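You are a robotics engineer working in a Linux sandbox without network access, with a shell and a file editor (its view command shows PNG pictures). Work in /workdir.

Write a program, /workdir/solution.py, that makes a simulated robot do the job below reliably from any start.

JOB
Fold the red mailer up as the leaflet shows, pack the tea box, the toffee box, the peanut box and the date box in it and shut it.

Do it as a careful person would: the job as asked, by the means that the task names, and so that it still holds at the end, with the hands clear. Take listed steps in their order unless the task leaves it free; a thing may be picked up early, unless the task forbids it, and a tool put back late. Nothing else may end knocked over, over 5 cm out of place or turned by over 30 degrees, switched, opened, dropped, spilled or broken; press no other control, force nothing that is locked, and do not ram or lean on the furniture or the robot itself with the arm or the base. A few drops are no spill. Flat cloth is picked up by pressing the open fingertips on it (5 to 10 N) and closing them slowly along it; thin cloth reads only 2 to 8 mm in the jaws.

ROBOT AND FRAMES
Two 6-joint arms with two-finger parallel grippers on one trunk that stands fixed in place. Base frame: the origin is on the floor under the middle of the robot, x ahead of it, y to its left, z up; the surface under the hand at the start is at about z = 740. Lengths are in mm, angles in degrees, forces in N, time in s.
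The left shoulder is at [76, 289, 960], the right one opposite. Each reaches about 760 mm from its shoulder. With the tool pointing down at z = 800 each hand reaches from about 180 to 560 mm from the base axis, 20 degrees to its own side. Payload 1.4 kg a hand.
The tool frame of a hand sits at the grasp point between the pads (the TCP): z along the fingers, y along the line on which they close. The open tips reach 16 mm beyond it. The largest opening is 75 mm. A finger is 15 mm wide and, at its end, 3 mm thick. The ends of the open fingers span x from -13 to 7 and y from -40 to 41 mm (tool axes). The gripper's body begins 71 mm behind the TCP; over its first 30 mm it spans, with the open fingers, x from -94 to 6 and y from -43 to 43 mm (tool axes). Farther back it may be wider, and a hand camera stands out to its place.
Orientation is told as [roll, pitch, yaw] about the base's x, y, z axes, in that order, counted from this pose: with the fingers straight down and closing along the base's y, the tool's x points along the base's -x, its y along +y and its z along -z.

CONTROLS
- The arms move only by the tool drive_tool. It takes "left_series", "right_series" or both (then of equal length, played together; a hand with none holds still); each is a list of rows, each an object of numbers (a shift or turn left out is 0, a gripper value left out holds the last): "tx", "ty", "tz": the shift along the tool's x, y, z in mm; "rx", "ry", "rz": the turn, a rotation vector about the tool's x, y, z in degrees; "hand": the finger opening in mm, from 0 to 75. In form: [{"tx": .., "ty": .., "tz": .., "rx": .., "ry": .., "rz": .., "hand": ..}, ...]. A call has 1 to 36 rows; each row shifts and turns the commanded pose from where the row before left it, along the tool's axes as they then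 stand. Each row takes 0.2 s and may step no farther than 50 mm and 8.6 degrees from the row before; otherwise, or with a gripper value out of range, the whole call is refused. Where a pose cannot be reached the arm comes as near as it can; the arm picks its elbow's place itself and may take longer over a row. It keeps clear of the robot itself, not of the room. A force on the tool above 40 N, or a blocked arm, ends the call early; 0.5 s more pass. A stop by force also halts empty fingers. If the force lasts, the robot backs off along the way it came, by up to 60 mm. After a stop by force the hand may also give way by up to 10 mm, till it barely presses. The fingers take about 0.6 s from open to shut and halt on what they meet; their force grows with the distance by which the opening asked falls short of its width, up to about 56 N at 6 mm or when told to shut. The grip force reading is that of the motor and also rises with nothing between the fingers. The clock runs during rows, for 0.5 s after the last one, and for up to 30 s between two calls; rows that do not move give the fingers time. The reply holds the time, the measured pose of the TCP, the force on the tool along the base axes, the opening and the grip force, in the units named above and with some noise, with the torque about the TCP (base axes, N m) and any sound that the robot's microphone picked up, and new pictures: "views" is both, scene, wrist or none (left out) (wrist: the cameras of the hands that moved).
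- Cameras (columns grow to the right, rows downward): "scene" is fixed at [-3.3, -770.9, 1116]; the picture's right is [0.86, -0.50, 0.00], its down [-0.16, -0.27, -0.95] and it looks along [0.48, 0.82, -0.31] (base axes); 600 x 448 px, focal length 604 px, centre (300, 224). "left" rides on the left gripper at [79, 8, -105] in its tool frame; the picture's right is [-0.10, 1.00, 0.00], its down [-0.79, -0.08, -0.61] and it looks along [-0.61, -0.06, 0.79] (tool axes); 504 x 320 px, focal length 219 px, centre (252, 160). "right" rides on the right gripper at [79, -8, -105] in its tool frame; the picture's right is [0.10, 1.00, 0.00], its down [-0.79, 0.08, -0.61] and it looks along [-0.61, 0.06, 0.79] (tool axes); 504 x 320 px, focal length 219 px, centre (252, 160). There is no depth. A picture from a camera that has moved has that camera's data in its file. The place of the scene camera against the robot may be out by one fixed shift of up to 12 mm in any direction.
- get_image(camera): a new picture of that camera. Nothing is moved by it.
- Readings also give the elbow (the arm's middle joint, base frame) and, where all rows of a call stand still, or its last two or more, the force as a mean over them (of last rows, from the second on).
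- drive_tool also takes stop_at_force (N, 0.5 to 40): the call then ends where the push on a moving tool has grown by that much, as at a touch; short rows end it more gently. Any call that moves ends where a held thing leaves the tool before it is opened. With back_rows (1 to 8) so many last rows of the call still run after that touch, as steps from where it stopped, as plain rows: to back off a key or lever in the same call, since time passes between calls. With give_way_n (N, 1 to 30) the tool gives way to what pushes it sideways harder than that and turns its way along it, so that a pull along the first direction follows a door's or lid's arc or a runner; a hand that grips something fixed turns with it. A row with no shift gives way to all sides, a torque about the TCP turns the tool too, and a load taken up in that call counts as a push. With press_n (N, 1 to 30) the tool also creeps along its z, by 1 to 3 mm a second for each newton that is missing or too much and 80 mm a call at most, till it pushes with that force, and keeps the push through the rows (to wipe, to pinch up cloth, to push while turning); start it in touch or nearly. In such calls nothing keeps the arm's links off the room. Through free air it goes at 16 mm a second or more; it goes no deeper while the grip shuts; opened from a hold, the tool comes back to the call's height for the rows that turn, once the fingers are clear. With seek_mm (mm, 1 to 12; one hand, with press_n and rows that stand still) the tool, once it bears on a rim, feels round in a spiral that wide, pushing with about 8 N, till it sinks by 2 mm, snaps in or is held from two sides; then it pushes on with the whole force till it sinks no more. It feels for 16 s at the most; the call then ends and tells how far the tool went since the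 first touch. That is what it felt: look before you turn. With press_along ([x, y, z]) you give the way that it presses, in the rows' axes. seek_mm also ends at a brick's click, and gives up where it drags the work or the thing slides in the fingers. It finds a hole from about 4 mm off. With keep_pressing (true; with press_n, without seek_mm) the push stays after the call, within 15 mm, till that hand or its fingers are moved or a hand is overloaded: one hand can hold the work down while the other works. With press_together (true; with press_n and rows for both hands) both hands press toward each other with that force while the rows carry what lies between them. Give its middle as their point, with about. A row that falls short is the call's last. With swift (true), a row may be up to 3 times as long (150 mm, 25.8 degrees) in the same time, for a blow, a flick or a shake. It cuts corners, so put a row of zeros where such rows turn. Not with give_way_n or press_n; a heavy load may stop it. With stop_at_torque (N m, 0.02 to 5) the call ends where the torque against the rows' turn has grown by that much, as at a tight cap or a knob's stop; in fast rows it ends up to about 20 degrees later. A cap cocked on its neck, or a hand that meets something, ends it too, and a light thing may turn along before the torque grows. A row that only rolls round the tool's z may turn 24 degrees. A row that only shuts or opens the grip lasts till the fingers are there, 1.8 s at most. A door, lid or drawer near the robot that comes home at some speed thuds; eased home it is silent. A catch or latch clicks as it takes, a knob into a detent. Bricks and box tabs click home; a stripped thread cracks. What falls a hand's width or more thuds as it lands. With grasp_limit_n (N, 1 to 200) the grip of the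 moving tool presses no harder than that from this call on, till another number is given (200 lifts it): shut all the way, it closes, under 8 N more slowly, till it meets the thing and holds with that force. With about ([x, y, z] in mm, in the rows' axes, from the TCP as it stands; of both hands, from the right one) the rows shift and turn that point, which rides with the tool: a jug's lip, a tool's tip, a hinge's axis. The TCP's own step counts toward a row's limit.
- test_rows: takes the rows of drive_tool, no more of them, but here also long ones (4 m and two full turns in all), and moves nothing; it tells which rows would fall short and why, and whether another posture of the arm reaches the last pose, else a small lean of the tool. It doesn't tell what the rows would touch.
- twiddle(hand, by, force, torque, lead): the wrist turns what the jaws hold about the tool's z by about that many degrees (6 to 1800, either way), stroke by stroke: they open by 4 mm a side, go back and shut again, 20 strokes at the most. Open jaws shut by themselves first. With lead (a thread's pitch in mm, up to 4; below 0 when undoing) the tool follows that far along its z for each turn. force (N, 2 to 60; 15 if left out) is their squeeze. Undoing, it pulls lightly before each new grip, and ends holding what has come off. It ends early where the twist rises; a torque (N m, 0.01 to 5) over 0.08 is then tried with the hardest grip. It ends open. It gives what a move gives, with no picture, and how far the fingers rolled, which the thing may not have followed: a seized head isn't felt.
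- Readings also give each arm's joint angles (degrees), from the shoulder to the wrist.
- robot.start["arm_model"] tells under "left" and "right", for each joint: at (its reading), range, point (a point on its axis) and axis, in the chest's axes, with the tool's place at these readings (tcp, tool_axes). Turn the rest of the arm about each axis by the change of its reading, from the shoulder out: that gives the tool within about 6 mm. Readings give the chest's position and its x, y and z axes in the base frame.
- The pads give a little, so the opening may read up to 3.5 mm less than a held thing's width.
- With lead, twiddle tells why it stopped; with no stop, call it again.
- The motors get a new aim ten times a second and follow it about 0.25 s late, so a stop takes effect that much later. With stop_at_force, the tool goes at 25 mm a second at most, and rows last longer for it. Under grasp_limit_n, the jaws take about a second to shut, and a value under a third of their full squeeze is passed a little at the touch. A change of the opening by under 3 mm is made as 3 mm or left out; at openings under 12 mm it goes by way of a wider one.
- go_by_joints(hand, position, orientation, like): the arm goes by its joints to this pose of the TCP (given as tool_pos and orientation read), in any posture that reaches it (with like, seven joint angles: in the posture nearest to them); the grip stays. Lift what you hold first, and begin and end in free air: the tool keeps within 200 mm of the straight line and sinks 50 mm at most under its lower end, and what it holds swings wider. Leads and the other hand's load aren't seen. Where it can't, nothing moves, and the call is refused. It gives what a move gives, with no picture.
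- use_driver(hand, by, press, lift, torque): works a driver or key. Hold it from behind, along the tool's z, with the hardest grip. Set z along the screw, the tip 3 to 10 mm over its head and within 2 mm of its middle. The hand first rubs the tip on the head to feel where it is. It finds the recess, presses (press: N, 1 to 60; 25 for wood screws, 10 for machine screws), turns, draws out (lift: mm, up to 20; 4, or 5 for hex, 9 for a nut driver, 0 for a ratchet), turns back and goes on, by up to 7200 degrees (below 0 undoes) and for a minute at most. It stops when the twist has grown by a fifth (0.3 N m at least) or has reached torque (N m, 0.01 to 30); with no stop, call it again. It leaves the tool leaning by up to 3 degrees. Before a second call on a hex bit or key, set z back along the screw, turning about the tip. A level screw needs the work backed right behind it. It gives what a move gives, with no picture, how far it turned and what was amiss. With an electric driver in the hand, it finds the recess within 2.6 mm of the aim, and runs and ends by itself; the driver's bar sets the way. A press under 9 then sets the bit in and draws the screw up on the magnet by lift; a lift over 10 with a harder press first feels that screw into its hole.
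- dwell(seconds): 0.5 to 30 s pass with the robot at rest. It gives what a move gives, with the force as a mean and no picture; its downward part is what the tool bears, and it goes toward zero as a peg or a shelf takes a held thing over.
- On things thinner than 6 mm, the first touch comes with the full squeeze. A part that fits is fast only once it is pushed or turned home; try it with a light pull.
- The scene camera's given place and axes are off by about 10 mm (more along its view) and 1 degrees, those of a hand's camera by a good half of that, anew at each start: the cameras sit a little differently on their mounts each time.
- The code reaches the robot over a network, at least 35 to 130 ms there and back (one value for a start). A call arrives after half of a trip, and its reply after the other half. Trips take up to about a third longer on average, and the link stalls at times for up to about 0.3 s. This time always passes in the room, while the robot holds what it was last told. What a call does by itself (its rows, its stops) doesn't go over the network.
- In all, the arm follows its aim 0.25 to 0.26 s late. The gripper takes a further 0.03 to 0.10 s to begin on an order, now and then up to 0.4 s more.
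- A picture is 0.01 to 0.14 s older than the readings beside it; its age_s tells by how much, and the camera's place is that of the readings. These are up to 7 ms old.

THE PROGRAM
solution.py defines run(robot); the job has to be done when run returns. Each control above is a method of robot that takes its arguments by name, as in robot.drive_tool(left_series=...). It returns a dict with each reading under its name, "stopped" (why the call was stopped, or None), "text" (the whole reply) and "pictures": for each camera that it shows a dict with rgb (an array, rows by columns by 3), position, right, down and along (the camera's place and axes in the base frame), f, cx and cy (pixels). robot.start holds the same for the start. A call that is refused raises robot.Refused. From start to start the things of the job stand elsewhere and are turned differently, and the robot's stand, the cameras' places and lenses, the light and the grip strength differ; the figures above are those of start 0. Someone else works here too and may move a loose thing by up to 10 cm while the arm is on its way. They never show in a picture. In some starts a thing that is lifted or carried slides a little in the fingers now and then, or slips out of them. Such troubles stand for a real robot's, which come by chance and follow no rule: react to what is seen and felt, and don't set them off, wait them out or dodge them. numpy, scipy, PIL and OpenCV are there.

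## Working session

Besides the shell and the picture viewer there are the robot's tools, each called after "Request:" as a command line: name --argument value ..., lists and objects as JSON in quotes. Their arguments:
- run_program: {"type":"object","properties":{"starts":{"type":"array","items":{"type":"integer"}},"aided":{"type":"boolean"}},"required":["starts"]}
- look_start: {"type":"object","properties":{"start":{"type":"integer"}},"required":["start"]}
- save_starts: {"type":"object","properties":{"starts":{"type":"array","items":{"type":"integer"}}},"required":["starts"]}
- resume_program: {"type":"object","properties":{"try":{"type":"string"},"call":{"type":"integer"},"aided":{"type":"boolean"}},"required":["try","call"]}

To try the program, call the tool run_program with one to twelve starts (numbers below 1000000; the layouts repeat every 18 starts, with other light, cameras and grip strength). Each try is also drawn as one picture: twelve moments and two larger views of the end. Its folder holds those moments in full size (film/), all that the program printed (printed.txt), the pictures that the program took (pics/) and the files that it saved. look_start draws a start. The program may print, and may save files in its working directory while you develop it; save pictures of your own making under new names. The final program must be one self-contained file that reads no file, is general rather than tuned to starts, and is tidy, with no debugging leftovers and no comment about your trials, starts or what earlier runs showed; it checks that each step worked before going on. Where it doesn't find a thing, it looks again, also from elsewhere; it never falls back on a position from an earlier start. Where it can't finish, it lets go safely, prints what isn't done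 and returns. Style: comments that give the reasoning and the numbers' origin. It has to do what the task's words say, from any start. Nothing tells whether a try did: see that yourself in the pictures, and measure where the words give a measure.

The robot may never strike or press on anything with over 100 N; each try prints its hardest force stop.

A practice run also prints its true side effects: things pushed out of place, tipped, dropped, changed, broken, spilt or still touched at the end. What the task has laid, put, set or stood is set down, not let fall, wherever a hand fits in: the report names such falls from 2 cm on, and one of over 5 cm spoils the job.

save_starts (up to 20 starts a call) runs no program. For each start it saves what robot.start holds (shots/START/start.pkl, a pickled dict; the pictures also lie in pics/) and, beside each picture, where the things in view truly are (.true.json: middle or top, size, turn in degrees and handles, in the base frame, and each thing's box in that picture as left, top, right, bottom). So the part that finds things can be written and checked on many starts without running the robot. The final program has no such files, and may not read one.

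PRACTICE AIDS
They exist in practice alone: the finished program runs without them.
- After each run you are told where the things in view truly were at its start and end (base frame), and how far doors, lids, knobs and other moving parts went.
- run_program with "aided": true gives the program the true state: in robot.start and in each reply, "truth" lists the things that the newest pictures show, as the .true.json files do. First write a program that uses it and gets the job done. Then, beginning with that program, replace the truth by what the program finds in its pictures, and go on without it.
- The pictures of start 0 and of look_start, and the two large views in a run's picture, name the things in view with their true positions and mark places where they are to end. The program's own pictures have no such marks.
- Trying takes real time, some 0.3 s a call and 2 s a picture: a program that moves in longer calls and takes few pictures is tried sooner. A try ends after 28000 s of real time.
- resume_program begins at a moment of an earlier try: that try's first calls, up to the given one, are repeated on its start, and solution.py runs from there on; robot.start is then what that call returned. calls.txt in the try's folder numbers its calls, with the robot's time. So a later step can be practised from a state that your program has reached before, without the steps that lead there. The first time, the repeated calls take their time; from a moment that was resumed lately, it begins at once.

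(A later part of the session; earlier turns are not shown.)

```bash
cd /workdir && cat dev/steps.py
```

```text
from core import *
def ori(tx,ty,xaz): return axes(V(-np.tan(np.radians(tx)),-np.tan(np.radians(ty)),-1),x=dirn(xaz))
def padtip(R,e,op): return V(7,-np.sign(R[:,1]@e)*op/2,16)
Z=V(0,0,1)
class Hinge:
    def __init__(s,c,out,n=Z): s.c=np.array(c,float); s.o=np.array(out,float); s.n=np.array(n,float); s.k=np.cross(s.o,s.n)
    def G(s,a): return Rv(s.k*a)
    def pt(s,a,r,side=(0,0,0),off=1.5): return s.c+s.G(a)@(s.o*r-off*s.n)+side
    def F(s,a,N,Ft): return s.G(a)@(Ft*s.n-N*s.o)
FW=Hinge((-51.5,0,1.5),(-1,0,0)); BW=Hinge((51.5,0,1.5),(1,0,0))
def Y(y): return V(0,y,0)
def drag(b,x,y=0):
    c=V(55,0,3); R=lean(-40,25,ydir=50); w=Way(c,R); d=inv(b.B)@V(x,y,740,1)
    b.move(left=[w.by(z=40),w.by(z=5)],right=Way((-30,-200,130),lean(30,25,xdir=-120)),grip={'left':0})
    b.move(left=[w.by(F=(0,0,-2)),w.by(F=(0,0,-7)),w.by(d[0],d[1],F=V(0,0,-7)+3*unit([d[0],d[1],0])),w.by(d[0],d[1],F=(0,0,-1)),w.by(d[0],d[1],30)],mm=10)
    b.st('left','dragged')
    if b.dry: b.B=T(None,[x,y,740])
    b.fix()
def hold(b,h,w,N=22,up=50,**kw):
    b.move(**{h:[w.by(z=up,A={}),w.by(z=10,A={})]},grip={h:0,**kw.pop('grip',{})},**kw)
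    b.move(**{h:[w.by(z=-4),w.by(z=-2,F=(0,0,-N))]},mm=10); b.st(h,'hold')
    return lambda x=0,y=0: w.by(z=-2,F=(x,y,-N))
def letgo(b,h,w,*up,**kw):
    b.move(**{h:[w.by(z=-2),w.by(z=5)]+[w.by(*u,A={}) for u in up]},mm=25,**kw)
def engage(b,h,w,e,gap=8):
    s=w.by(*(-gap*e)[:2])
    b.move(**{h:[s.by(z=8,A={}),s.by(z=2),s.by(z=-6)]},mm=8); b.st(h,'touch')
    z=b.now(h).p[2] if not b.dry else 0
    b.move(**{h:[s.by(z=z,F=e+V(0,0,-3)),w.by(*(3*e)[:2],z,F=2.5*e+V(0,0,-3))]},mm=5); b.st(h,'slide')
    d=b.now(h).p-w.p
    return (d@e)*e+V(0,0,d[2]) if not b.dry else V(0,0,0)
def front_lift(b):
    H=Way((-12,10,3),ori(17,32,120)); e=dirn(0); op=30; y=-14
    R=ry(-12)@lean(90,27,xdir=-90); tip=padtip(R,e,op); w=Way((-111.8,y,0),R,tip=tip)
    push=hold(b,'left',H,right=w.by(-8,0,30),grip={'right':op})
    d=engage(b,'right',w,e)
    at=lambda a,N,Ft=3.5,r=60.3: Way(d+FW.pt(a,r,Y(y),1),R,FW.F(a,N,Ft*min(1,a/12)),tip,{'FW':a})
    b.move(right=[w.by(*d,F=V(8,0,-2))],left=push(-4),mm=6)
    b.move(right=[at(a,8) for a in range(5,46,8)],left=push(-5),mm=6,wait=8); b.st('right','up')
    b.move(right=[at(30,6),at(22,2,0),at(22,0,0,72)],left=push(),mm=20); b.st('right','set')
    s=fedge(d,15,0,0); s.p[2]=max(s.p[2],d[2]+3)
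    b.move(right=s.by(-30,0,35),grip={'right':0}); b.move(right=[s.by(-16),s.by(F=(1.5,0,0))],mm=12); b.st('right','under')
    for seg in ((25,40),(55,70,84)):
        b.move(right=[fedge(d,a,np.interp(a,[20,70],[3,1]),3.5) for a in seg],left=push(-4),mm=8); b.st('right',seg[-1])
    w=fedge(d,36,0,0); b.move(right=[fedge(d,60,1,1),w,w.by(-8,-30,40,A={})],left=push(),mm=20); b.st('right','free','FW')
    letgo(b,'left',H,(0,10,40)); b.fix(); return d
def fedge(d,a,N,Ft):
    return Way(d+FW.pt(a,60.3,Y(-55))+V(-3,0,-14),ori(-10,-30,-90),FW.F(a,N,Ft),A={'FW':a})
def front_crease(b,d,a0):
    S=Side(b,'right')
    at=lambda a,Ft=3.5: Way(d+FW.pt(a,47,Y(-55),4),ori(*[np.interp(a,[90,150],c) for c in ((-10,-8),(-30,-15),(-90,-100))]),FW.F(a,0,Ft),A={'FW':min(a,155)})
    s=fedge(d,a0,0,0)
    S.move([s.by(20,-90,60,A={}),s.by(-14,-20,30,A={}),s.by(-14,A={})],grip=0)
    S.move([s.by(F=(1,0,0)),fedge(d,65,1,2),fedge(d,80,1,3.5)],mm=12); S.st('edge')
    for seg in ((100,115),(130,)): S.move([at(a,4.5) for a in seg],mm=10); S.st(seg[-1])
    for a,F in ((145,8),(155,11),(158,14)): S.move(at(a,F),mm=8); S.st(F,'FW')
    b.call('dwell',seconds=5); S.st('held','FW')
    w=at(72,0); S.move([at(140,4),at(120,2),at(100,1),w,w.by(-5,-60,40,A={})],mm=20); S.st('free','FW'); b.fix()
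def back_lift(b):
    H=Way((8,20,3),ori(-17,8,90)); e=dirn(160.4); k=dirn(70.4); op=50
    R0_=Rv(k*6)@lean(70.4,42,xdir=250.4); R90=lean(90,45,xdir=-90)
    tip=padtip(R0_,e,op); E=V(196,-105,0); w=Way(E,R0_,tip=tip); toH=unit((H.p-E)*[1,1,0])
    b.move(left=H.by(z=70),right=Way((-20,-170,120),R90,tip=tip))
    push=hold(b,'left',H,right=w.by(*(-8*e)[:2],30),grip={'right':op})
    d=engage(b,'right',w,e)
    def at(a,N=6,under=0,Ft=1.7):
        G=BW.G(a); r=np.interp(a,[25,70],[144.5,125]) if under else 144.5
        return Way(d+BW.pt(a,r,Y(-105))-Z*under*np.interp(a,[25,70],[1,0]),slerp(R0_,R90,np.clip((a-10)/85,0,1)),G@(N*toH+Z*Ft*min(1,a/10)),tip,{'BW':a})
    b.move(right=[w.by(*d,F=6*toH+V(0,0,-2))],left=push(*(-3*toH)[:2]),mm=6)
    b.move(right=[at(a) for a in (5,15,25,34)],mm=14,wait=8); b.st('right','first')
    b.move(right=[at(a) for a in (25,18)]+[at(14).by(),at(14).by(*(-12*e))],left=push(),mm=20); b.st('right','set')
    b.move(right=[w.by(*(d-12*e+3*Z)),w.by(*(d+3*Z),F=5*toH)],mm=10); b.st('right','again')
    for seg in ((10,25,35),(45,60),(75,86,97)):
        b.move(right=[at(a,np.interp(a,[25,70],[5,0]),14) for a in seg],mm=14); b.st('right',seg[-1])
    b.call('dwell',seconds=5)
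    w=at(45,0,1,0)
    b.move(right=[at(80,0,1),at(60,0,1,0),w,w.by(0,-60,20,A={})],mm=25); b.st('right','free')
    letgo(b,'left',H,(-10,10,60),(-10,60,90)); b.st('left','free','BW','LID'); b.fix(); return d
class Side:
    """plans are written for the right hand working on the right side; s=-1 mirrors them"""
    def __init__(s,b,h): s.b=b; s.h=h; s.o=OTHER[h]; s.m=(lambda w:w) if h=='right' else (lambda w:w.mirror()); s.P='R' if h=='right' else 'L'
    def move(s,work=None,hold=None,grip=None,hgrip=None,**kw):
        for h,w in ((s.h,work),(s.o,hold)):
            if w is not None: kw[h]=[s.m(x) for x in w] if isinstance(w,list) else s.m(w)
        return s.b.move(grip={h:g for h,g in ((s.h,grip),(s.o,hgrip)) if g is not None},**kw)
    def st(s,*a): s.b.st(s.h,*a)
    def now(s): return s.m(s.b.now(s.h))
    def press(s,w,N=22,op=0,via=(),**kw):
        s.move(hold=[*via,w.by(z=40,A={}),w.by(z=10,A={})],hgrip=op,**kw)
        s.move(hold=[w.by(z=-4),w.by(z=-2,F=(0,0,-N))],mm=10); s.b.st(s.o,'hold')
        return lambda x=0,y=0: w.by(z=-2,F=(x,y,-N))
    def release(s,w,*up): s.move(hold=[w.by(z=-2),w.by(z=5)]+[w.by(*u,A={}) for u in up],mm=25)
FAR=Way((-8,154,3),lean(-103,28,xdir=-103))
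def back_crease(b,d,a0):
    S=Side(b,'right'); O=lambda t: ori(-5+10*t,-40+20*t,-82-30*t)
    def at(a,Ft=2,t=None,drag=0):
        t=np.clip((a-100)/35,0,1) if t is None else t
        return Way(d+BW.pt(a,122-42*t,Y(-102+36*t),4),O(np.clip((a-60)/80,0,1)),BW.F(a,drag,Ft)+Y(drag),A={'BW':min(a,155)})
    def edge(a,N=3): return Way(d+BW.pt(a,148,Y(-102))+V(2,0,-20),O(np.clip((a-60)/80,0,1)),BW.F(a,N,1.5),A={'BW':a})
    s=edge(a0)
    push=S.press(FAR,op=60,via=[FAR.by(0,0,100)],work=[s.by(18,-30,25,A={}),s.by(18,A={})],grip=0)
    S.move([s.by(F=(-2,0,0)),edge(60),edge(72,2)],mm=14); S.st('edge')
    S.move([at(90),at(102)],mm=14); S.st(102)
    for a in (115,128,138): S.move(at(a,2.5,drag=2),mm=12); S.st(a,'BW')
    for a,F in ((148,5),(156,7),(158,9)): S.move(at(a,F),mm=8); S.st(F,'BW')
    b.call('dwell',seconds=5); S.st('held','BW')
    w=at(72,0,0); S.move([at(140,2),at(120,1,.8,-1),at(100,.5,.3,-.5),at(88,0,0),w,w.by(0,-70,20,A={})],mm=20); S.st('free','BW','LID'); b.fix()
def ear(S,front,d=0):
    W=FW if front else BW; k=('RFE' if front else 'RBE'); b=S.b
    E=Hinge(W.pt(82,11.5,Y(-90),0),Y(-1),V(1 if front else -1,0,0))
    O=np.array([(-22,-35,-85),(-11,-46,-76),(10,-42,-80)] if front else [(2,-43,-195),(-24,-38,-203),(-43,-46,-214)])
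    at=lambda a,Ft=1.8,r=36,off=6: Way(d+E.pt(a,r,off=off),ori(*[np.interp(a,[0,70,150],c) for c in O.T]),E.F(a,0,Ft),A={k:np.clip(a,0,150)})
    s=at(0,0,36,24)
    S.move([s.by(0,-50,45,A={}),s.by(0,-35,5,A={}),s],grip=0); S.st('behind')
    for seg in ((0,20,40),(60,80),(100,120),(135,150)):
        S.move([at(a) for a in seg],mm=8); S.st(seg[-1])
    b.call('dwell',seconds=3); S.st('held')
    w=at(70,0); S.move([at(130,1),at(110,.5),at(90,0),w,w.by(0,-40,30,A={})],mm=10); S.st('free')
    if b.dry: b.A[S.P+k[1:]]=90
def chainpt(ow,phi,r,x=0,off=1.5):
    """point r along the right inner wall's outer face; outer wall at ow, the two top creases sharing phi"""
    u=lambda a: V(0,-np.cos(np.radians(a)),np.sin(np.radians(a)))
    return V(x,-93.25,1.5)+61.15*u(ow)+6.7*u(ow+phi/2)+r*u(ow+phi)-off*u(ow+phi+90),u(ow+phi),u(ow+phi+90)
def chainA(ow,phi): return {'ROW':ow,'RWT':phi/2,'RIW':phi/2}
def restore(S,d):
    b=S.b
    at=lambda a,Ft=0: Way(d+FW.pt(a,48,Y(-70),5),ori(-10,-30,-90),FW.F(a,0,Ft),A={'FW':max(a,73)})
    S.move([at(50).by(0,-80,20),at(50),at(70),at(92,1)],mm=20); S.st('fw')
    S.move([at(70),at(55),at(55).by(0,-110,30)],mm=15)
    at=lambda a,Ft=0: Way(d+BW.pt(a,122,Y(-102),4),ori(0,-38,-90),BW.F(a,0,Ft),A={'BW':np.clip(a,72,92)})
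    s=at(56); S.move([s.by(-60,-80,0,A={}),s.by(0,-70,10,A={}),s.by(0,-40,0,A={}),s])
    S.move([at(72),at(94,1)],mm=20); S.st('bw')
    S.move([at(78),at(66),at(66).by(0,-80,10)],mm=15); S.st('restored','FW','BW')
    if b.dry: b.A.update(FW=80,BW=80)
MID=Way((-51.5,46,34),ori(0,42,90))
def side_lift(S):
    b=S.b; e=V(0,1,0); op=40; x=-24
    R=rx(12)@lean(0,25,xdir=180); tip=padtip(R,e,op); w=Way((x,-218,0),R,tip=tip)
    S.move(w.by(0,-8,30),[MID.by(0,60,80,A={}),MID.by(0,25,42,A={}),MID.by(A={})],grip=op,hgrip=36)
    S.move(hold=MID,hgrip=0,grasp_limit_n=25,wait=4); push=lambda x=0,y=0: MID.by(F=(x,y,-16)); S.move(hold=push()); b.st(S.o,'pinch')
    d=engage(b,S.h,S.m(w),S.m(Way(e,R)).p); d=S.m(Way(d,R)).p
    def at(a,N=None,Ft=2):
        p,u,n=chainpt(0,a,57,x,1); N=np.interp(a,[5,20],[4.5,7]) if N is None else N
        return Way(d+p,R,-N*u+Ft*min(1,a/20)*n,tip,chainA(0,a))
    S.move(w.by(*d,F=(0,4.5,-2)),push(0,-2),mm=6)
    for seg in ((5,10,20),(30,40),(50,),(60,)):
        S.move([at(a) for a in seg],push(0,-4),mm=7); S.st(seg[-1])
    S.move([at(45,4),at(30,1,0),at(25,0,0).by(0,-15)],push(),mm=8); S.st('set'); return d
def chain2(ow,t1,t2,r,x=0,off=1.5):
    u=lambda a: V(0,-np.cos(np.radians(a)),np.sin(np.radians(a))); phi=t1+t2
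    return V(x,-93.25,1.5)+61.15*u(ow)+6.7*u(ow+t1)+r*u(ow+phi)-off*u(ow+phi+90),u(ow+phi),u(ow+phi+90)
def side_at(d):
    x=-8; sy=np.sign(ori(-35,0,180)[1,1])
    def at(ow,t1,t2,r,op,F=2.5,ty=-3,under=0,tx=-35,pull=0):
        p,u,n=chain2(ow,t1,t2,r,x,2.5); R=ori(tx,ty,180)
        return Way(d+p+R[:,2]*under,R,F*n+pull*u,(7,sy*(op/2+(2.5 if t1+t2<90 else 0)),16),{'ROW':ow,'RWT':t1,'RIW':t2})
    return at
def side_raise(S,d):
    at=side_at(d)
    s=at(0,5,15,57,0,0,-45,16,-20); s.p[2]=max(s.p[2],d[2]+4)
    S.move([s.by(0,-30,15),s.by(0,-20),s.by(0,3,F=(0,1,0))],grip=0,mm=15); S.st('under')
    for seg in (((10,8,20,57,0,1,-45,16,-20),(25,10,26,50,0,1,-42,16,-22)),((45,12,28,30,0,1.2,-30,0,-26),(70,12,28,18,0,1.5,-18,0,-30)),((90,12,28,14,0,2,-8),)):
        S.move([at(*a) for a in seg],mm=12); S.st(seg[-1][:2])
def side_roll(S,d):
    b=S.b; at=side_at(d); K=('LWT','LIW') if S.h=='left' else ('RWT','RIW')
    S.move(at(91,16,30,14,46,2,pull=0),grip=46,wait=3); S.st('open')
    for a,pull in (((90,30,35,22,46,3),1.5),((90,50,38,22,46,3),2),((90,70,40,22,46,3),2),((90,90,40,22,46,3),3),((90,100,47,26,40,3,0),3),((90,97,60,36,34,2,3),3),((90,96,65,46,32,1.8,5),3)):
        S.move(at(*a,pull=pull),grip=a[4],mm=6,grasp_limit_n=20); S.st(a[:4],*K)
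    b.mark('rolled')
    S.move(at(90,96,65,42,32,1.8,5,pull=-1)); S.st('ease',*K)
    w=at(90,70,110,42,10,0,5); S.move(w,grip=0,wait=5,mm=2); S.st('shut',*K); b.mark('shut')
    for ty in (9,13,17): S.move(at(90,70,110,42,10,0,ty,pull=8),wait=2); S.st(ty,*K)
    S.move(grip=0,grasp_limit_n=6,wait=4); S.st('light',*K)
    S.move(at(90,90,90,42,30,0,10),grip=30,wait=3); S.st('opened',*K); S.move(w.by(-35,-8,60,A={}),mm=20); S.st('off',*K)
LIDH=Hinge((51.5,0,62.4),Z,V(-1,0,0))
def pinch_front(S,H=None,**kw):
    H=H or MID
    S.move(hold=[H.by(0,60,80,A={}),H.by(0,25,42,A={}),H.by(A={})],hgrip=36,**kw)
    S.move(hold=H,hgrip=0,grasp_limit_n=25,wait=4); push=lambda x=0,y=0: H.by(F=(x,y,-16)); S.move(hold=push()); S.b.st(S.o,'pinch'); return push
def unpinch(S,H=None):
    H=H or MID
    S.move(hold=H); S.move(hgrip=30,wait=2); S.move(hold=[H.by(0,30,45,A={}),H.by(0,130,80,A={})]); S.b.fix()
def tuck_at(t,el=30,y=-52,r=30,M=0,lam=0):
    G=Hinge(LIDH.pt(lam,99.6,off=0),Z,V(-1,0,0))
    R=G.G(t+lam)@axes(V(0,np.cos(np.radians(el)),-np.sin(np.radians(el))),x=-Z)
    return Way(G.pt(t+lam,r,Y(y),0),R,(M,0,0),A={'TF':t,'LID':lam})
def tuck_crease(S):
    b=S.b; s=tuck_at(0)
    S.move([s.by(0,-90,30,A={}),s.by(0,-45,25),s],grip=40); S.move(s,grip=0,grasp_limit_n=35,wait=4); S.st('gripped','TF','LID')
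    for t,lam in ((25,0),(50,-6),(80,-18),(110,-34)): S.move([tuck_at(t-12,M=3,lam=lam*.75),tuck_at(t,M=3.5,lam=lam)],deg=5,mm=8); S.st(t,'TF','LID')
    b.call('dwell',seconds=2)
    w=tuck_at(52); S.move([tuck_at(80,M=1,lam=-15),w],mm=10); S.st('back','TF','LID'); S.move(grip=30,wait=2)
    S.move([w.by(-20,-50,16),w.by(-20,-110,16,A={})]); S.st('free','TF','LID')
def wing_at(g,op,F=0,el=15,w=40,z=110,off=2.5,up=-1):
    W=Hinge((51.5-3.3*F*max(0,np.cos(np.radians(g))),-82,z),Y(-1),V(-1,0,0)); R=axes(V(0,np.cos(np.radians(el)),-np.sin(np.radians(el))),x=up*Z)
    return Way(W.pt(g,w,off=off),R,W.F(g,0,F),(2,-np.sign(R[0,1])*(op/2+(2.5 if g<80 else 0)),16),{'RLW':max(g,0)})
def wing_crease(S):
    b=S.b; s=wing_at(0,0,off=20); K=S.P+'LW'
    S.move([s.by(0,-60,10,A={}),s],grip=0); S.st('behind')
    for g in (0,12,25,40,55): S.move(wing_at(g,0,3.5),mm=8); S.st(g,K,'LID')
    S.move(wing_at(70,62,3),grip=62,wait=3); S.st('open',K)
    for g,op in ((90,62),(110,60),(130,52),(145,42)): S.move(wing_at(g,op,3),grip=op,mm=6,grasp_limit_n=15); S.st(g,K)
    S.move(wing_at(172,8),grip=0,wait=10,mm=3); S.st('shut',K)
    S.move(wing_at(130,50),grip=50,mm=5); S.st('opened',K)
    w=wing_at(80,62); S.move([wing_at(110,62),wing_at(95,62),w,w.by(0,-50,A={})],grip=62,mm=8); S.st('free',K)
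def shut_at(lam,t,tilt,op,F=(0,0,0),rear=None,y=0):
    R=ry(-tilt)@ori(0,-42,-90); sy=-np.sign(R[0,1])
    if rear: return Way(LIDH.pt(lam,rear,Y(y)),R,F,(7,-sy*op/2,16),{'LID':lam,'TF':t})
    G=Hinge(LIDH.pt(lam,99.6,off=0),Z,V(-1,0,0))
    return Way(G.pt(lam+t,39,Y(y)),R,F,(7,sy*op/2,16),{'LID':lam,'TF':t})
def shut(S):
    b=S.b; K=('LID','TF')
    s=shut_at(0,52,0,60); S.move([s.by(0,-110,20,A={}),s.by(6,-70,20,A={}),s.by(6,0,16,A={}),s],grip=60); S.st('on',*K)
    for a in ((6,65,0,60,(0,0,-4)),(8,85,0,60,(.3,0,-4)),(8,102,-5,56,(.7,0,-4.5)),(10,120,-10,50,(1,0,-4.5))): S.move(shut_at(*a),grip=a[3],mm=6,grasp_limit_n=20); S.st(a[:2],*K)
    S.move(shut_at(12,122,-8,38,(0,0,-4.5),67),grip=38,mm=4,wait=3); S.st('astride',*K)
    for lam in (22,32,42,50,56): S.move(shut_at(lam,122,lam-20,38,(-.3,0,np.interp(lam,[20,50],[-4.5,-3.2])),67),mm=6); S.st(lam,*K)
    for lam,tilt,op,t,F in ((63,32,38,113,3),(70,22,38,101,3),(77,14,50,97,4),(85,14,56,93,5),(90,14,56,90,8),(90,14,56,90,14)): S.move(shut_at(lam,t,tilt,op,(0,0,-F),67),grip=op,mm=4); S.st(lam,*K)
    w=shut_at(90,90,14,56,rear=67); S.move([w,w.by(z=10)],mm=4); S.st('up',*K); S.move([w.by(z=60),w.by(0,-120,80)]); S.st('off',*K); b.pic('scene')
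LOW=Way((-51.5,36,36),ori(0,42,90))
```

```bash
cd /workdir && cat solution.py && cat tmp/c1.py tmp/rect2.py tmp/c3.py && cat tmp/half.py | head -40
```

```text
import sys; sys.path.insert(0,'/workdir/dev')
from core import *
import geo
def run(robot):
    t0=time.time(); r=robot.start; rng=np.random.default_rng(int(r['left_tool_pos'][0]*10)); out=[dict(r=r)]
    Q={h:ik(h,pose(r,h))[0] for h in SG}
    m=[t for t in r['truth'] if t['name']=='red mailer'][0]; B=T(rz(m['yaw']+90),[*m['centre'][:2],740])
    P=geo.xf(B,np.vstack(list(geo.panels({}).values())))
    def go(h,qs,op=75,pic=False):
        rows=[]
        for q in qs:
            a=Q[h]; n=1
            while 1:
                Ms=[fk(h,x) for x in np.linspace(a,q,n+1)]; D=[inv(u)@v for u,v in zip(Ms,Ms[1:])]
                if max(max(np.linalg.norm(d[:3,3])/45,np.linalg.norm(rv(d[:3,:3]))/8) for d in D)<1: break
                n+=1
            rows+=[dict(zip(('tx','ty','tz','rx','ry','rz','hand'),map(float,[*d[:3,3],*rv(d[:3,:3]),op]))) for d in D]; Q[h]=q
        rows+=[dict(hand=op)]*2
        for k in range(0,len(rows),36): r=robot.drive_tool(**{h+'_series':rows[k:k+36]},**({'views':'wrist'} if pic and k+36>=len(rows) else {}))
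        out.append(dict(h=h,qs=qs,r=r,op=op))
        if r['stopped']: print(r['text'])
    park={h:ik(h,T(R0,[270,380*SG[h],960]))[0] for h in SG}
    try:
        for h in SG: go(h,[park[h]])
        for h in SG:
            c=robot.start['pictures'][h]; X=inv(pose(robot.start,h))@T(np.array([c['right'],c['down'],c['along']]).T,c['position'])
            def ok(q):
                M=fk(h,q); S=np.vstack(list(geo.solids(h,M,75,np.eye(4),False).values())); A=geo.armparts(h,M); W=np.vstack([S,A['j5'],A['j4'],A['j5m']])
                return S[:,2].min()>785 and W[:,0].max()<590 and not ((W[:,0]<175)&(W[:,2]<930)).any() and W[:,0].min()>120 and (W[:,1]*SG[h]).min()>-190
            L=[]
            for i in range(20000):
                R=axes(V(-np.tan(rng.uniform(-.8,.35)),-np.tan(rng.uniform(-.3,.95))*SG[h],-1),x=dirn(180-SG[h]*rng.uniform(-50,100)))
                C=R@X[:3,:3]; aim=geo.xf(B,[40,0,0])+rng.normal(0,40,3)*[1,1,0]; v=unit(C@[0,-.25,1])
                if v[2]>-.5: continue
                M=T(R,aim-v*rng.uniform(220,330)-R@X[:3,3])
                if margin(h,M)>10 and ok(ik(h,M)[0]): L.append(ik(h,M)[0])
                if len(L)==22: break
            first=True
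            while L:
                L.sort(key=lambda q:-np.abs(q-Q[h]).max()); q=L.pop()
                if not all(ok(x) for x in np.linspace(Q[h],q,6)[1:-1]): continue
                for k in range(6 if first else 1):
                    s=rng.choice([-1,1],6) if k%2==0 else -s
                    go(h,[q-s*2.5,q-s*2.5,q-s*1.2,q-s*.4,q],75 if first else int(rng.choice([75,75,40,0])),True)
                first=False
            go(h,[ik(h,T(None,[0,0,40])@fk(h,Q[h]))[0],park[h]])
    finally:
        pickle.dump(out,open('cal.pkl','wb')); print(t0%10000,time.time()%10000)
import sys; sys.path.insert(0,'dev'); sys.path.insert(0,'tmp')
from kin import *
import pickle,cv2
from scipy.optimize import least_squares
from scipy.ndimage import map_coordinates
exec(open('tmp/half.py').read())
src=open('tmp/rect2.py').read(); exec(src[src.index('def camT'):src.index('B=T(')]); exec(src[src.index('def redness'):src.index("if __name__")].replace('(14,8,4,3,2)','(30,22,14,8,4,3,2)'))
P,N=samples(half); P=P[:,[1,0,2]]; N=N[:,[1,0,2]]
def trueB(L):
    import geo
    nm={'front wall':(-51.5,0),'back wall':(51.5,0),'left outer wall':(0,93.25),'right outer wall':(0,-93.25),'left inner wall':(0,161.1),'right inner wall':(0,-161.1),'left wall top':(0,154.4),'right wall top':(0,-154.4),'lid':(112.4,0),'tuck flap':(212,0)}
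    D={}
    for e in L:
        for t in e['r'].get('truth') or []:
            k=t['name'].replace('red mailer ','')
            if k in nm: D[nm[k]]=t['pivot'][:2]
            if k=='red mailer': D[0,0]=t['centre'][:2]; y=t['yaw']
    a=np.array(list(D)); b=np.array(list(D.values()))
    o=least_squares(lambda x:(a@rz(x[2])[:2,:2].T+x[:2]-b).ravel(),[*D[0,0],y+90]); return T(rz(o.x[2]),[*o.x[:2],740])
if __name__=='__main__':
    out={}
    for n in (17,0,2,9,12,14):
        L=pickle.load(open(f'runs/045_start{n}/cal.pkl','rb')); B=trueB(L); D=[]
        for i,e in enumerate(L[1:]):
            c=e['r'].get('pictures',{}).get(e['h'])
            if c:
                C,m,res,_=align(c,inv(B)@camT(c),P,N); h=e['h']
                D.append(dict(i=i+1,h=h,q=ik(h,pose(e['r'],h))[0],qj=q6(e['r'],h),cmd=e['qs'][-1],s=np.sign(e['qs'][-1]-e['qs'][0]),C=B@C,C0=camT(c),M=pose(e['r'],h),m=m,res=res,age=c['age_s']))
        out[n]=(B,D); print(n,B[:3,3].round(1),' '.join(f"{d['res']:.2f}" for d in D))
    pickle.dump(out,open('tmp/cal.pkl','wb'))
import sys; sys.path.insert(0,'dev')
from kin import *
from mont import mont
import pickle,cv2
from scipy.optimize import least_squares
from scipy.ndimage import map_coordinates
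np.set_printoptions(precision=1,suppress=True,linewidth=170)
log=pickle.load(open('runs/003_start17/log.pkl','rb'))
def camT(c): return T(np.array([c['right'],c['down'],c['along']]).T,c['position'])
B=T(rz(-90.17),[432.26,24.56,740])
half=[(0,-102),(9,-111.8),(90,-111.8),(90,-109),(118,-109),(135,-95),(135,-60),(128,-53),(125,-50),(154,-50),(161,-47.5),(218,-45),(218,45),(161,47.5),(154,50),(125,50),(128,53),(135,60),(135,95),(118,109),(92,110),(86,114),(106,127),(120,147),(126,165),(126,188),(84,207),(76,213),(76,250),(72,260),(60,266.6),(0,266.6)]
def redness(rgb):
    a=rgb.astype('f4'); return (a[...,0]-0.5*(a[...,1]+a[...,2]))
def proj(C,c,P):
    Q=(P-C[:3,3])@C[:3,:3]
    return np.stack([Q[...,0]/Q[...,2]*c['f']+c['cx']-.5,Q[...,1]/Q[...,2]*c['f']+c['cy']-.5],-1),Q[...,2]
def samples(half):
    P=[];N=[]
    for sg in (1,-1):
        H=np.array(half,float)
        for a,b in zip(H[:-1],H[1:]):
            L=np.linalg.norm(b-a); n=max(1,int(L/3)); d=(b-a)/L
            for t in (np.arange(n)+.5)/n:
                p=a+t*(b-a); P.append([p[0]*sg,p[1],3]); N.append([d[1]*sg,-d[0],0])
    return np.array(P),np.array(N)
def align(c,C,P,N):
    red=redness(c['rgb']); gray=c['rgb'].astype('f4').max(-1)
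    fing=cv2.dilate(cv2.erode((gray<85).astype('u1'),np.ones((5,5))),np.ones((11,11)))
    for R in (14,8,4,3,2):
        p,z=proj(C,c,P); p2,_=proj(C,c,P+np.cross(N,[0,0,1])); t=p2-p; t/=np.linalg.norm(t,axis=1)[:,None]
        n=np.stack([t[:,1],-t[:,0]],1); n*=np.sign(((proj(C,c,P+N)[0]-p)*n).sum(1))[:,None]
        s=np.arange(-R,R+.01,.5); X=p[:,None]+s[None,:,None]*n[:,None]
        ok=(z>10)&(X[...,0].min(1)>1)&(X[...,0].max(1)<502)&(X[...,1].min(1)>1)&(X[...,1].max(1)<318)
        v=map_coordinates(red,[X[...,1],X[...,0]],order=1); 
        ok&=map_coordinates(fing,[p[:,1],p[:,0]],order=0)==0
        g=v[:,:-2]-v[:,2:]; k=g.argmax(1); ok&=(g.max(1)>20)&(k>0)&(k<g.shape[1]-1); k=np.clip(k,1,g.shape[1]-2); i=np.arange(len(k))
        d=(g[i,k-1]-g[i,k+1])/(2*(g[i,k-1]-2*g[i,k]+g[i,k+1])-1e-9)
        q=p+(s[k+1]+d*.5)[:,None]*n
        def f(x):
            C2=C@T(Rv(x[:3]),x[3:]); return np.r_[((proj(C2,c,P[ok])[0]-q[ok])*n[ok]).sum(1),x[:3]*.05,x[3:]*.02]
        o=least_squares(f,np.zeros(6),loss='cauchy',f_scale=max(.5,R/6)); C=C@T(Rv(o.x[:3]),o.x[3:])
    return C,ok.sum(),np.median(abs(o.fun)),fing
if __name__=='__main__':
  import os
  if os.path.exists('tmp/half.py'): exec(open('tmp/half.py').read())
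  P,N=samples(half); k=4
  v,u=np.mgrid[275:-120:-1/k,-230:230:1/k]; G=np.stack([u,v,3+0*u],-1)
  acc=0;W=0;out=[]
  for i,e in enumerate(log):
    for n,c in e['r'].get('pictures',{}).items():
        if n!='scene' and 1<i<33:
            C0=inv(B)@camT(c); C,m,res,fing=align(c,C0,P,N)
            D=C@inv(C0); tcp=inv(B)@pose(e['r'],n)
            print(i,n,m,round(res,2),'rot',B[:3,:3]@rv(D[:3,:3]),'tcp',B[:3,:3]@((D@tcp)[:3,3]-tcp[:3,3]),q6(e['r'],n))
            out.append((n,q6(e['r'],n),B@C,camT(c),res))
            p,z=proj(C,c,G); p=p.astype('f4'); p[z<5]=-9
            im=cv2.remap(c['rgb'],p[...,0],p[...,1],cv2.INTER_CUBIC).astype('f4')
            w=cv2.remap((1-fing).astype('f4'),p[...,0],p[...,1],cv2.INTER_LINEAR)*(C[2,3]/np.linalg.norm(G-C[:3,3],axis=-1))**3*(150/np.maximum(z,50))**3*(res<.6)
            w=w**2; acc=acc+im*w[...,None]; W=W+w
  im=(acc+acc[:,::-1])/((W+W[:,::-1])[...,None]+1e-12)
  im=im.clip(0,255).astype('u1')[...,::-1].copy()
  pickle.dump(out,open('tmp/al.pkl','wb'))
  for a in range(0,230,10):
      cv2.line(im,((a+230)*k,0),((a+230)*k,8),(0,0,0)); cv2.putText(im,str(a),((a+230)*k-10,22),0,.4,(0,0,0))
      for b in range(-120,280,10): cv2.circle(im,((a+230)*k,(275-b)*k),1,(0,255,255),-1)
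  for b in range(-120,280,10): cv2.putText(im,str(b),(455*k-20,(275-b)*k+4),0,.4,(0,0,0))
  H=np.array(half); 
  for p in H: cv2.circle(im,(int((p[0]+230)*k),int((275-p[1])*k)),3,(0,255,0),1)
  cv2.imwrite('tmp/m.png',im[:,220*k:])
import sys; sys.path.insert(0,'dev')
from kin import *
import pickle
np.set_printoptions(precision=2,suppress=True,linewidth=200)
src=open('tmp/fit.py').read(); exec(src[src.index('def grav'):src.index('for side in SG')])
out=pickle.load(open('tmp/cal.pkl','rb'))
SD=dict(off=[3]*6,cam=[.6]*3+[4]*3,bl=[.3],brot=[1]*2,bpos=[5]*3,sag=[.2,.3,1,1],gbl=[.3]*2,link=[3]*5,gain=[2]*6,quad=[2]*6,tw=[.5]*7)
Q0=np.array([32,32,95,35,88,0])
def model(h,d,X,p):
    g=d.setdefault('g',grav(h,d['q'])); q=d['q']+p['off']+np.r_[-p['bl'][0]*d['s'][0],p['sag']*g[1:5],0]; q[3:5]+=p['gbl']*np.tanh(g[3:5]/.05); s=SG[h]; l=p['link']; u=np.radians(d['q']-Q0); q+=p['gain']*np.sin(u)+p['quad']*(1-np.cos(u)); t=p['tw']
    M=T(Rv([*p['brot'],0]),p['bpos']+[60,300*s,960])@T(rz(-s*q[0]))@T(rx(t[0])@ry(q[1]),[20+l[0],0,0])@T(rx(t[1])@rz(t[2])@ry(q[2]),[0,0,L1+l[1]])@T(rx(t[3])@rz(t[4])@ry(q[3]),[-60,0,245+l[2]])@T(rz(t[5])@rx(-s*(q[4]-90)),[0,l[4],L3+l[3]])@T(ry(t[6])@rz(-s*q[5]))@T(None,[OFF,0,L4])
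    return M@X@T(Rv(p['cam'][:3]),p['cam'][3:])
def fit(h,D,keys):
    X=inv(D[0]['M'])@D[0]['C0']; sd=np.concatenate([SD[k] for k in keys])
    def un(x):
        p={k:np.zeros(len(v)) for k,v in SD.items()}; i=0
        for k in keys: p[k]=x[i:i+len(SD[k])]; i+=len(SD[k])
        return p
    def f(x):
        p=un(x); r=[]
        for d in D:
            E=inv(model(h,d,X,p))@d['C']; r+=list(rv(E[:3,:3])/.1)+list(((E@[0,0,220,1])[:3]-[0,0,220])/.4)
        return np.array(r)
    x=np.zeros(len(sd)); w=np.ones(len(D)*6)
    for it in range(5):
        r=f(x); J=np.array([(f(x+e*1e-3)-r)/1e-3 for e in np.eye(len(x))]).T
        if it>0: m=(r.reshape(-1,6)**2).mean(1); w=np.repeat(1/(1+m/(4*np.median(m))),6)
        x-=np.linalg.solve(J.T@(w[:,None]*J)+np.diag(sd**-2.),J.T@(w*r)+x/sd**2)
    return un(x),np.median(abs(f(x).reshape(-1,6)),0)*1.48*[.1,.1,.1,.4,.4,.4]
if __name__=='__main__':
  for keys,show in [(('off','cam','bl','sag','gbl')+tuple(a.rstrip('!').split(',')),a[-1]=='!') for a in sys.argv[1:]]:
    print(keys); R=[]
    for n,(B,DD) in out.items():
        for h in SG:
            p,r=fit(h,[d for d in DD if d['h']==h and d['m']>120],keys); R.append(r)
            if show: print(n,h[0],*[f'{k}{p[k]}' for k in (keys if show==1 else keys[-1:]) if k not in('cam','bl')])
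    print(np.mean(R,0),np.linalg.norm(np.array(R)[:,3:],axis=1))
half=[(0,-101.8),(7,-104.6),(10,-111.8),(90,-111.8),(90,-110.3),(110,-109.7),(135,-95),(135,-59),(131,-55),(131,-53),(153,-53),(154,-49.3),(161,-49),(218,-46),(218,46),(161,49),(154,49.3),(153,53),(131,53),(131,55),(135,59),(135,95),(110,109.7),(90,110.3),(86,114.5),(93,117),(102,122.5),(112,131.5),(122,143.5),(132,157),(132,186.5),(83,204),(82,211.5),(76,212),(76,248),(73,257),(67,263.5),(58,266.6),(0,266.6)]
```

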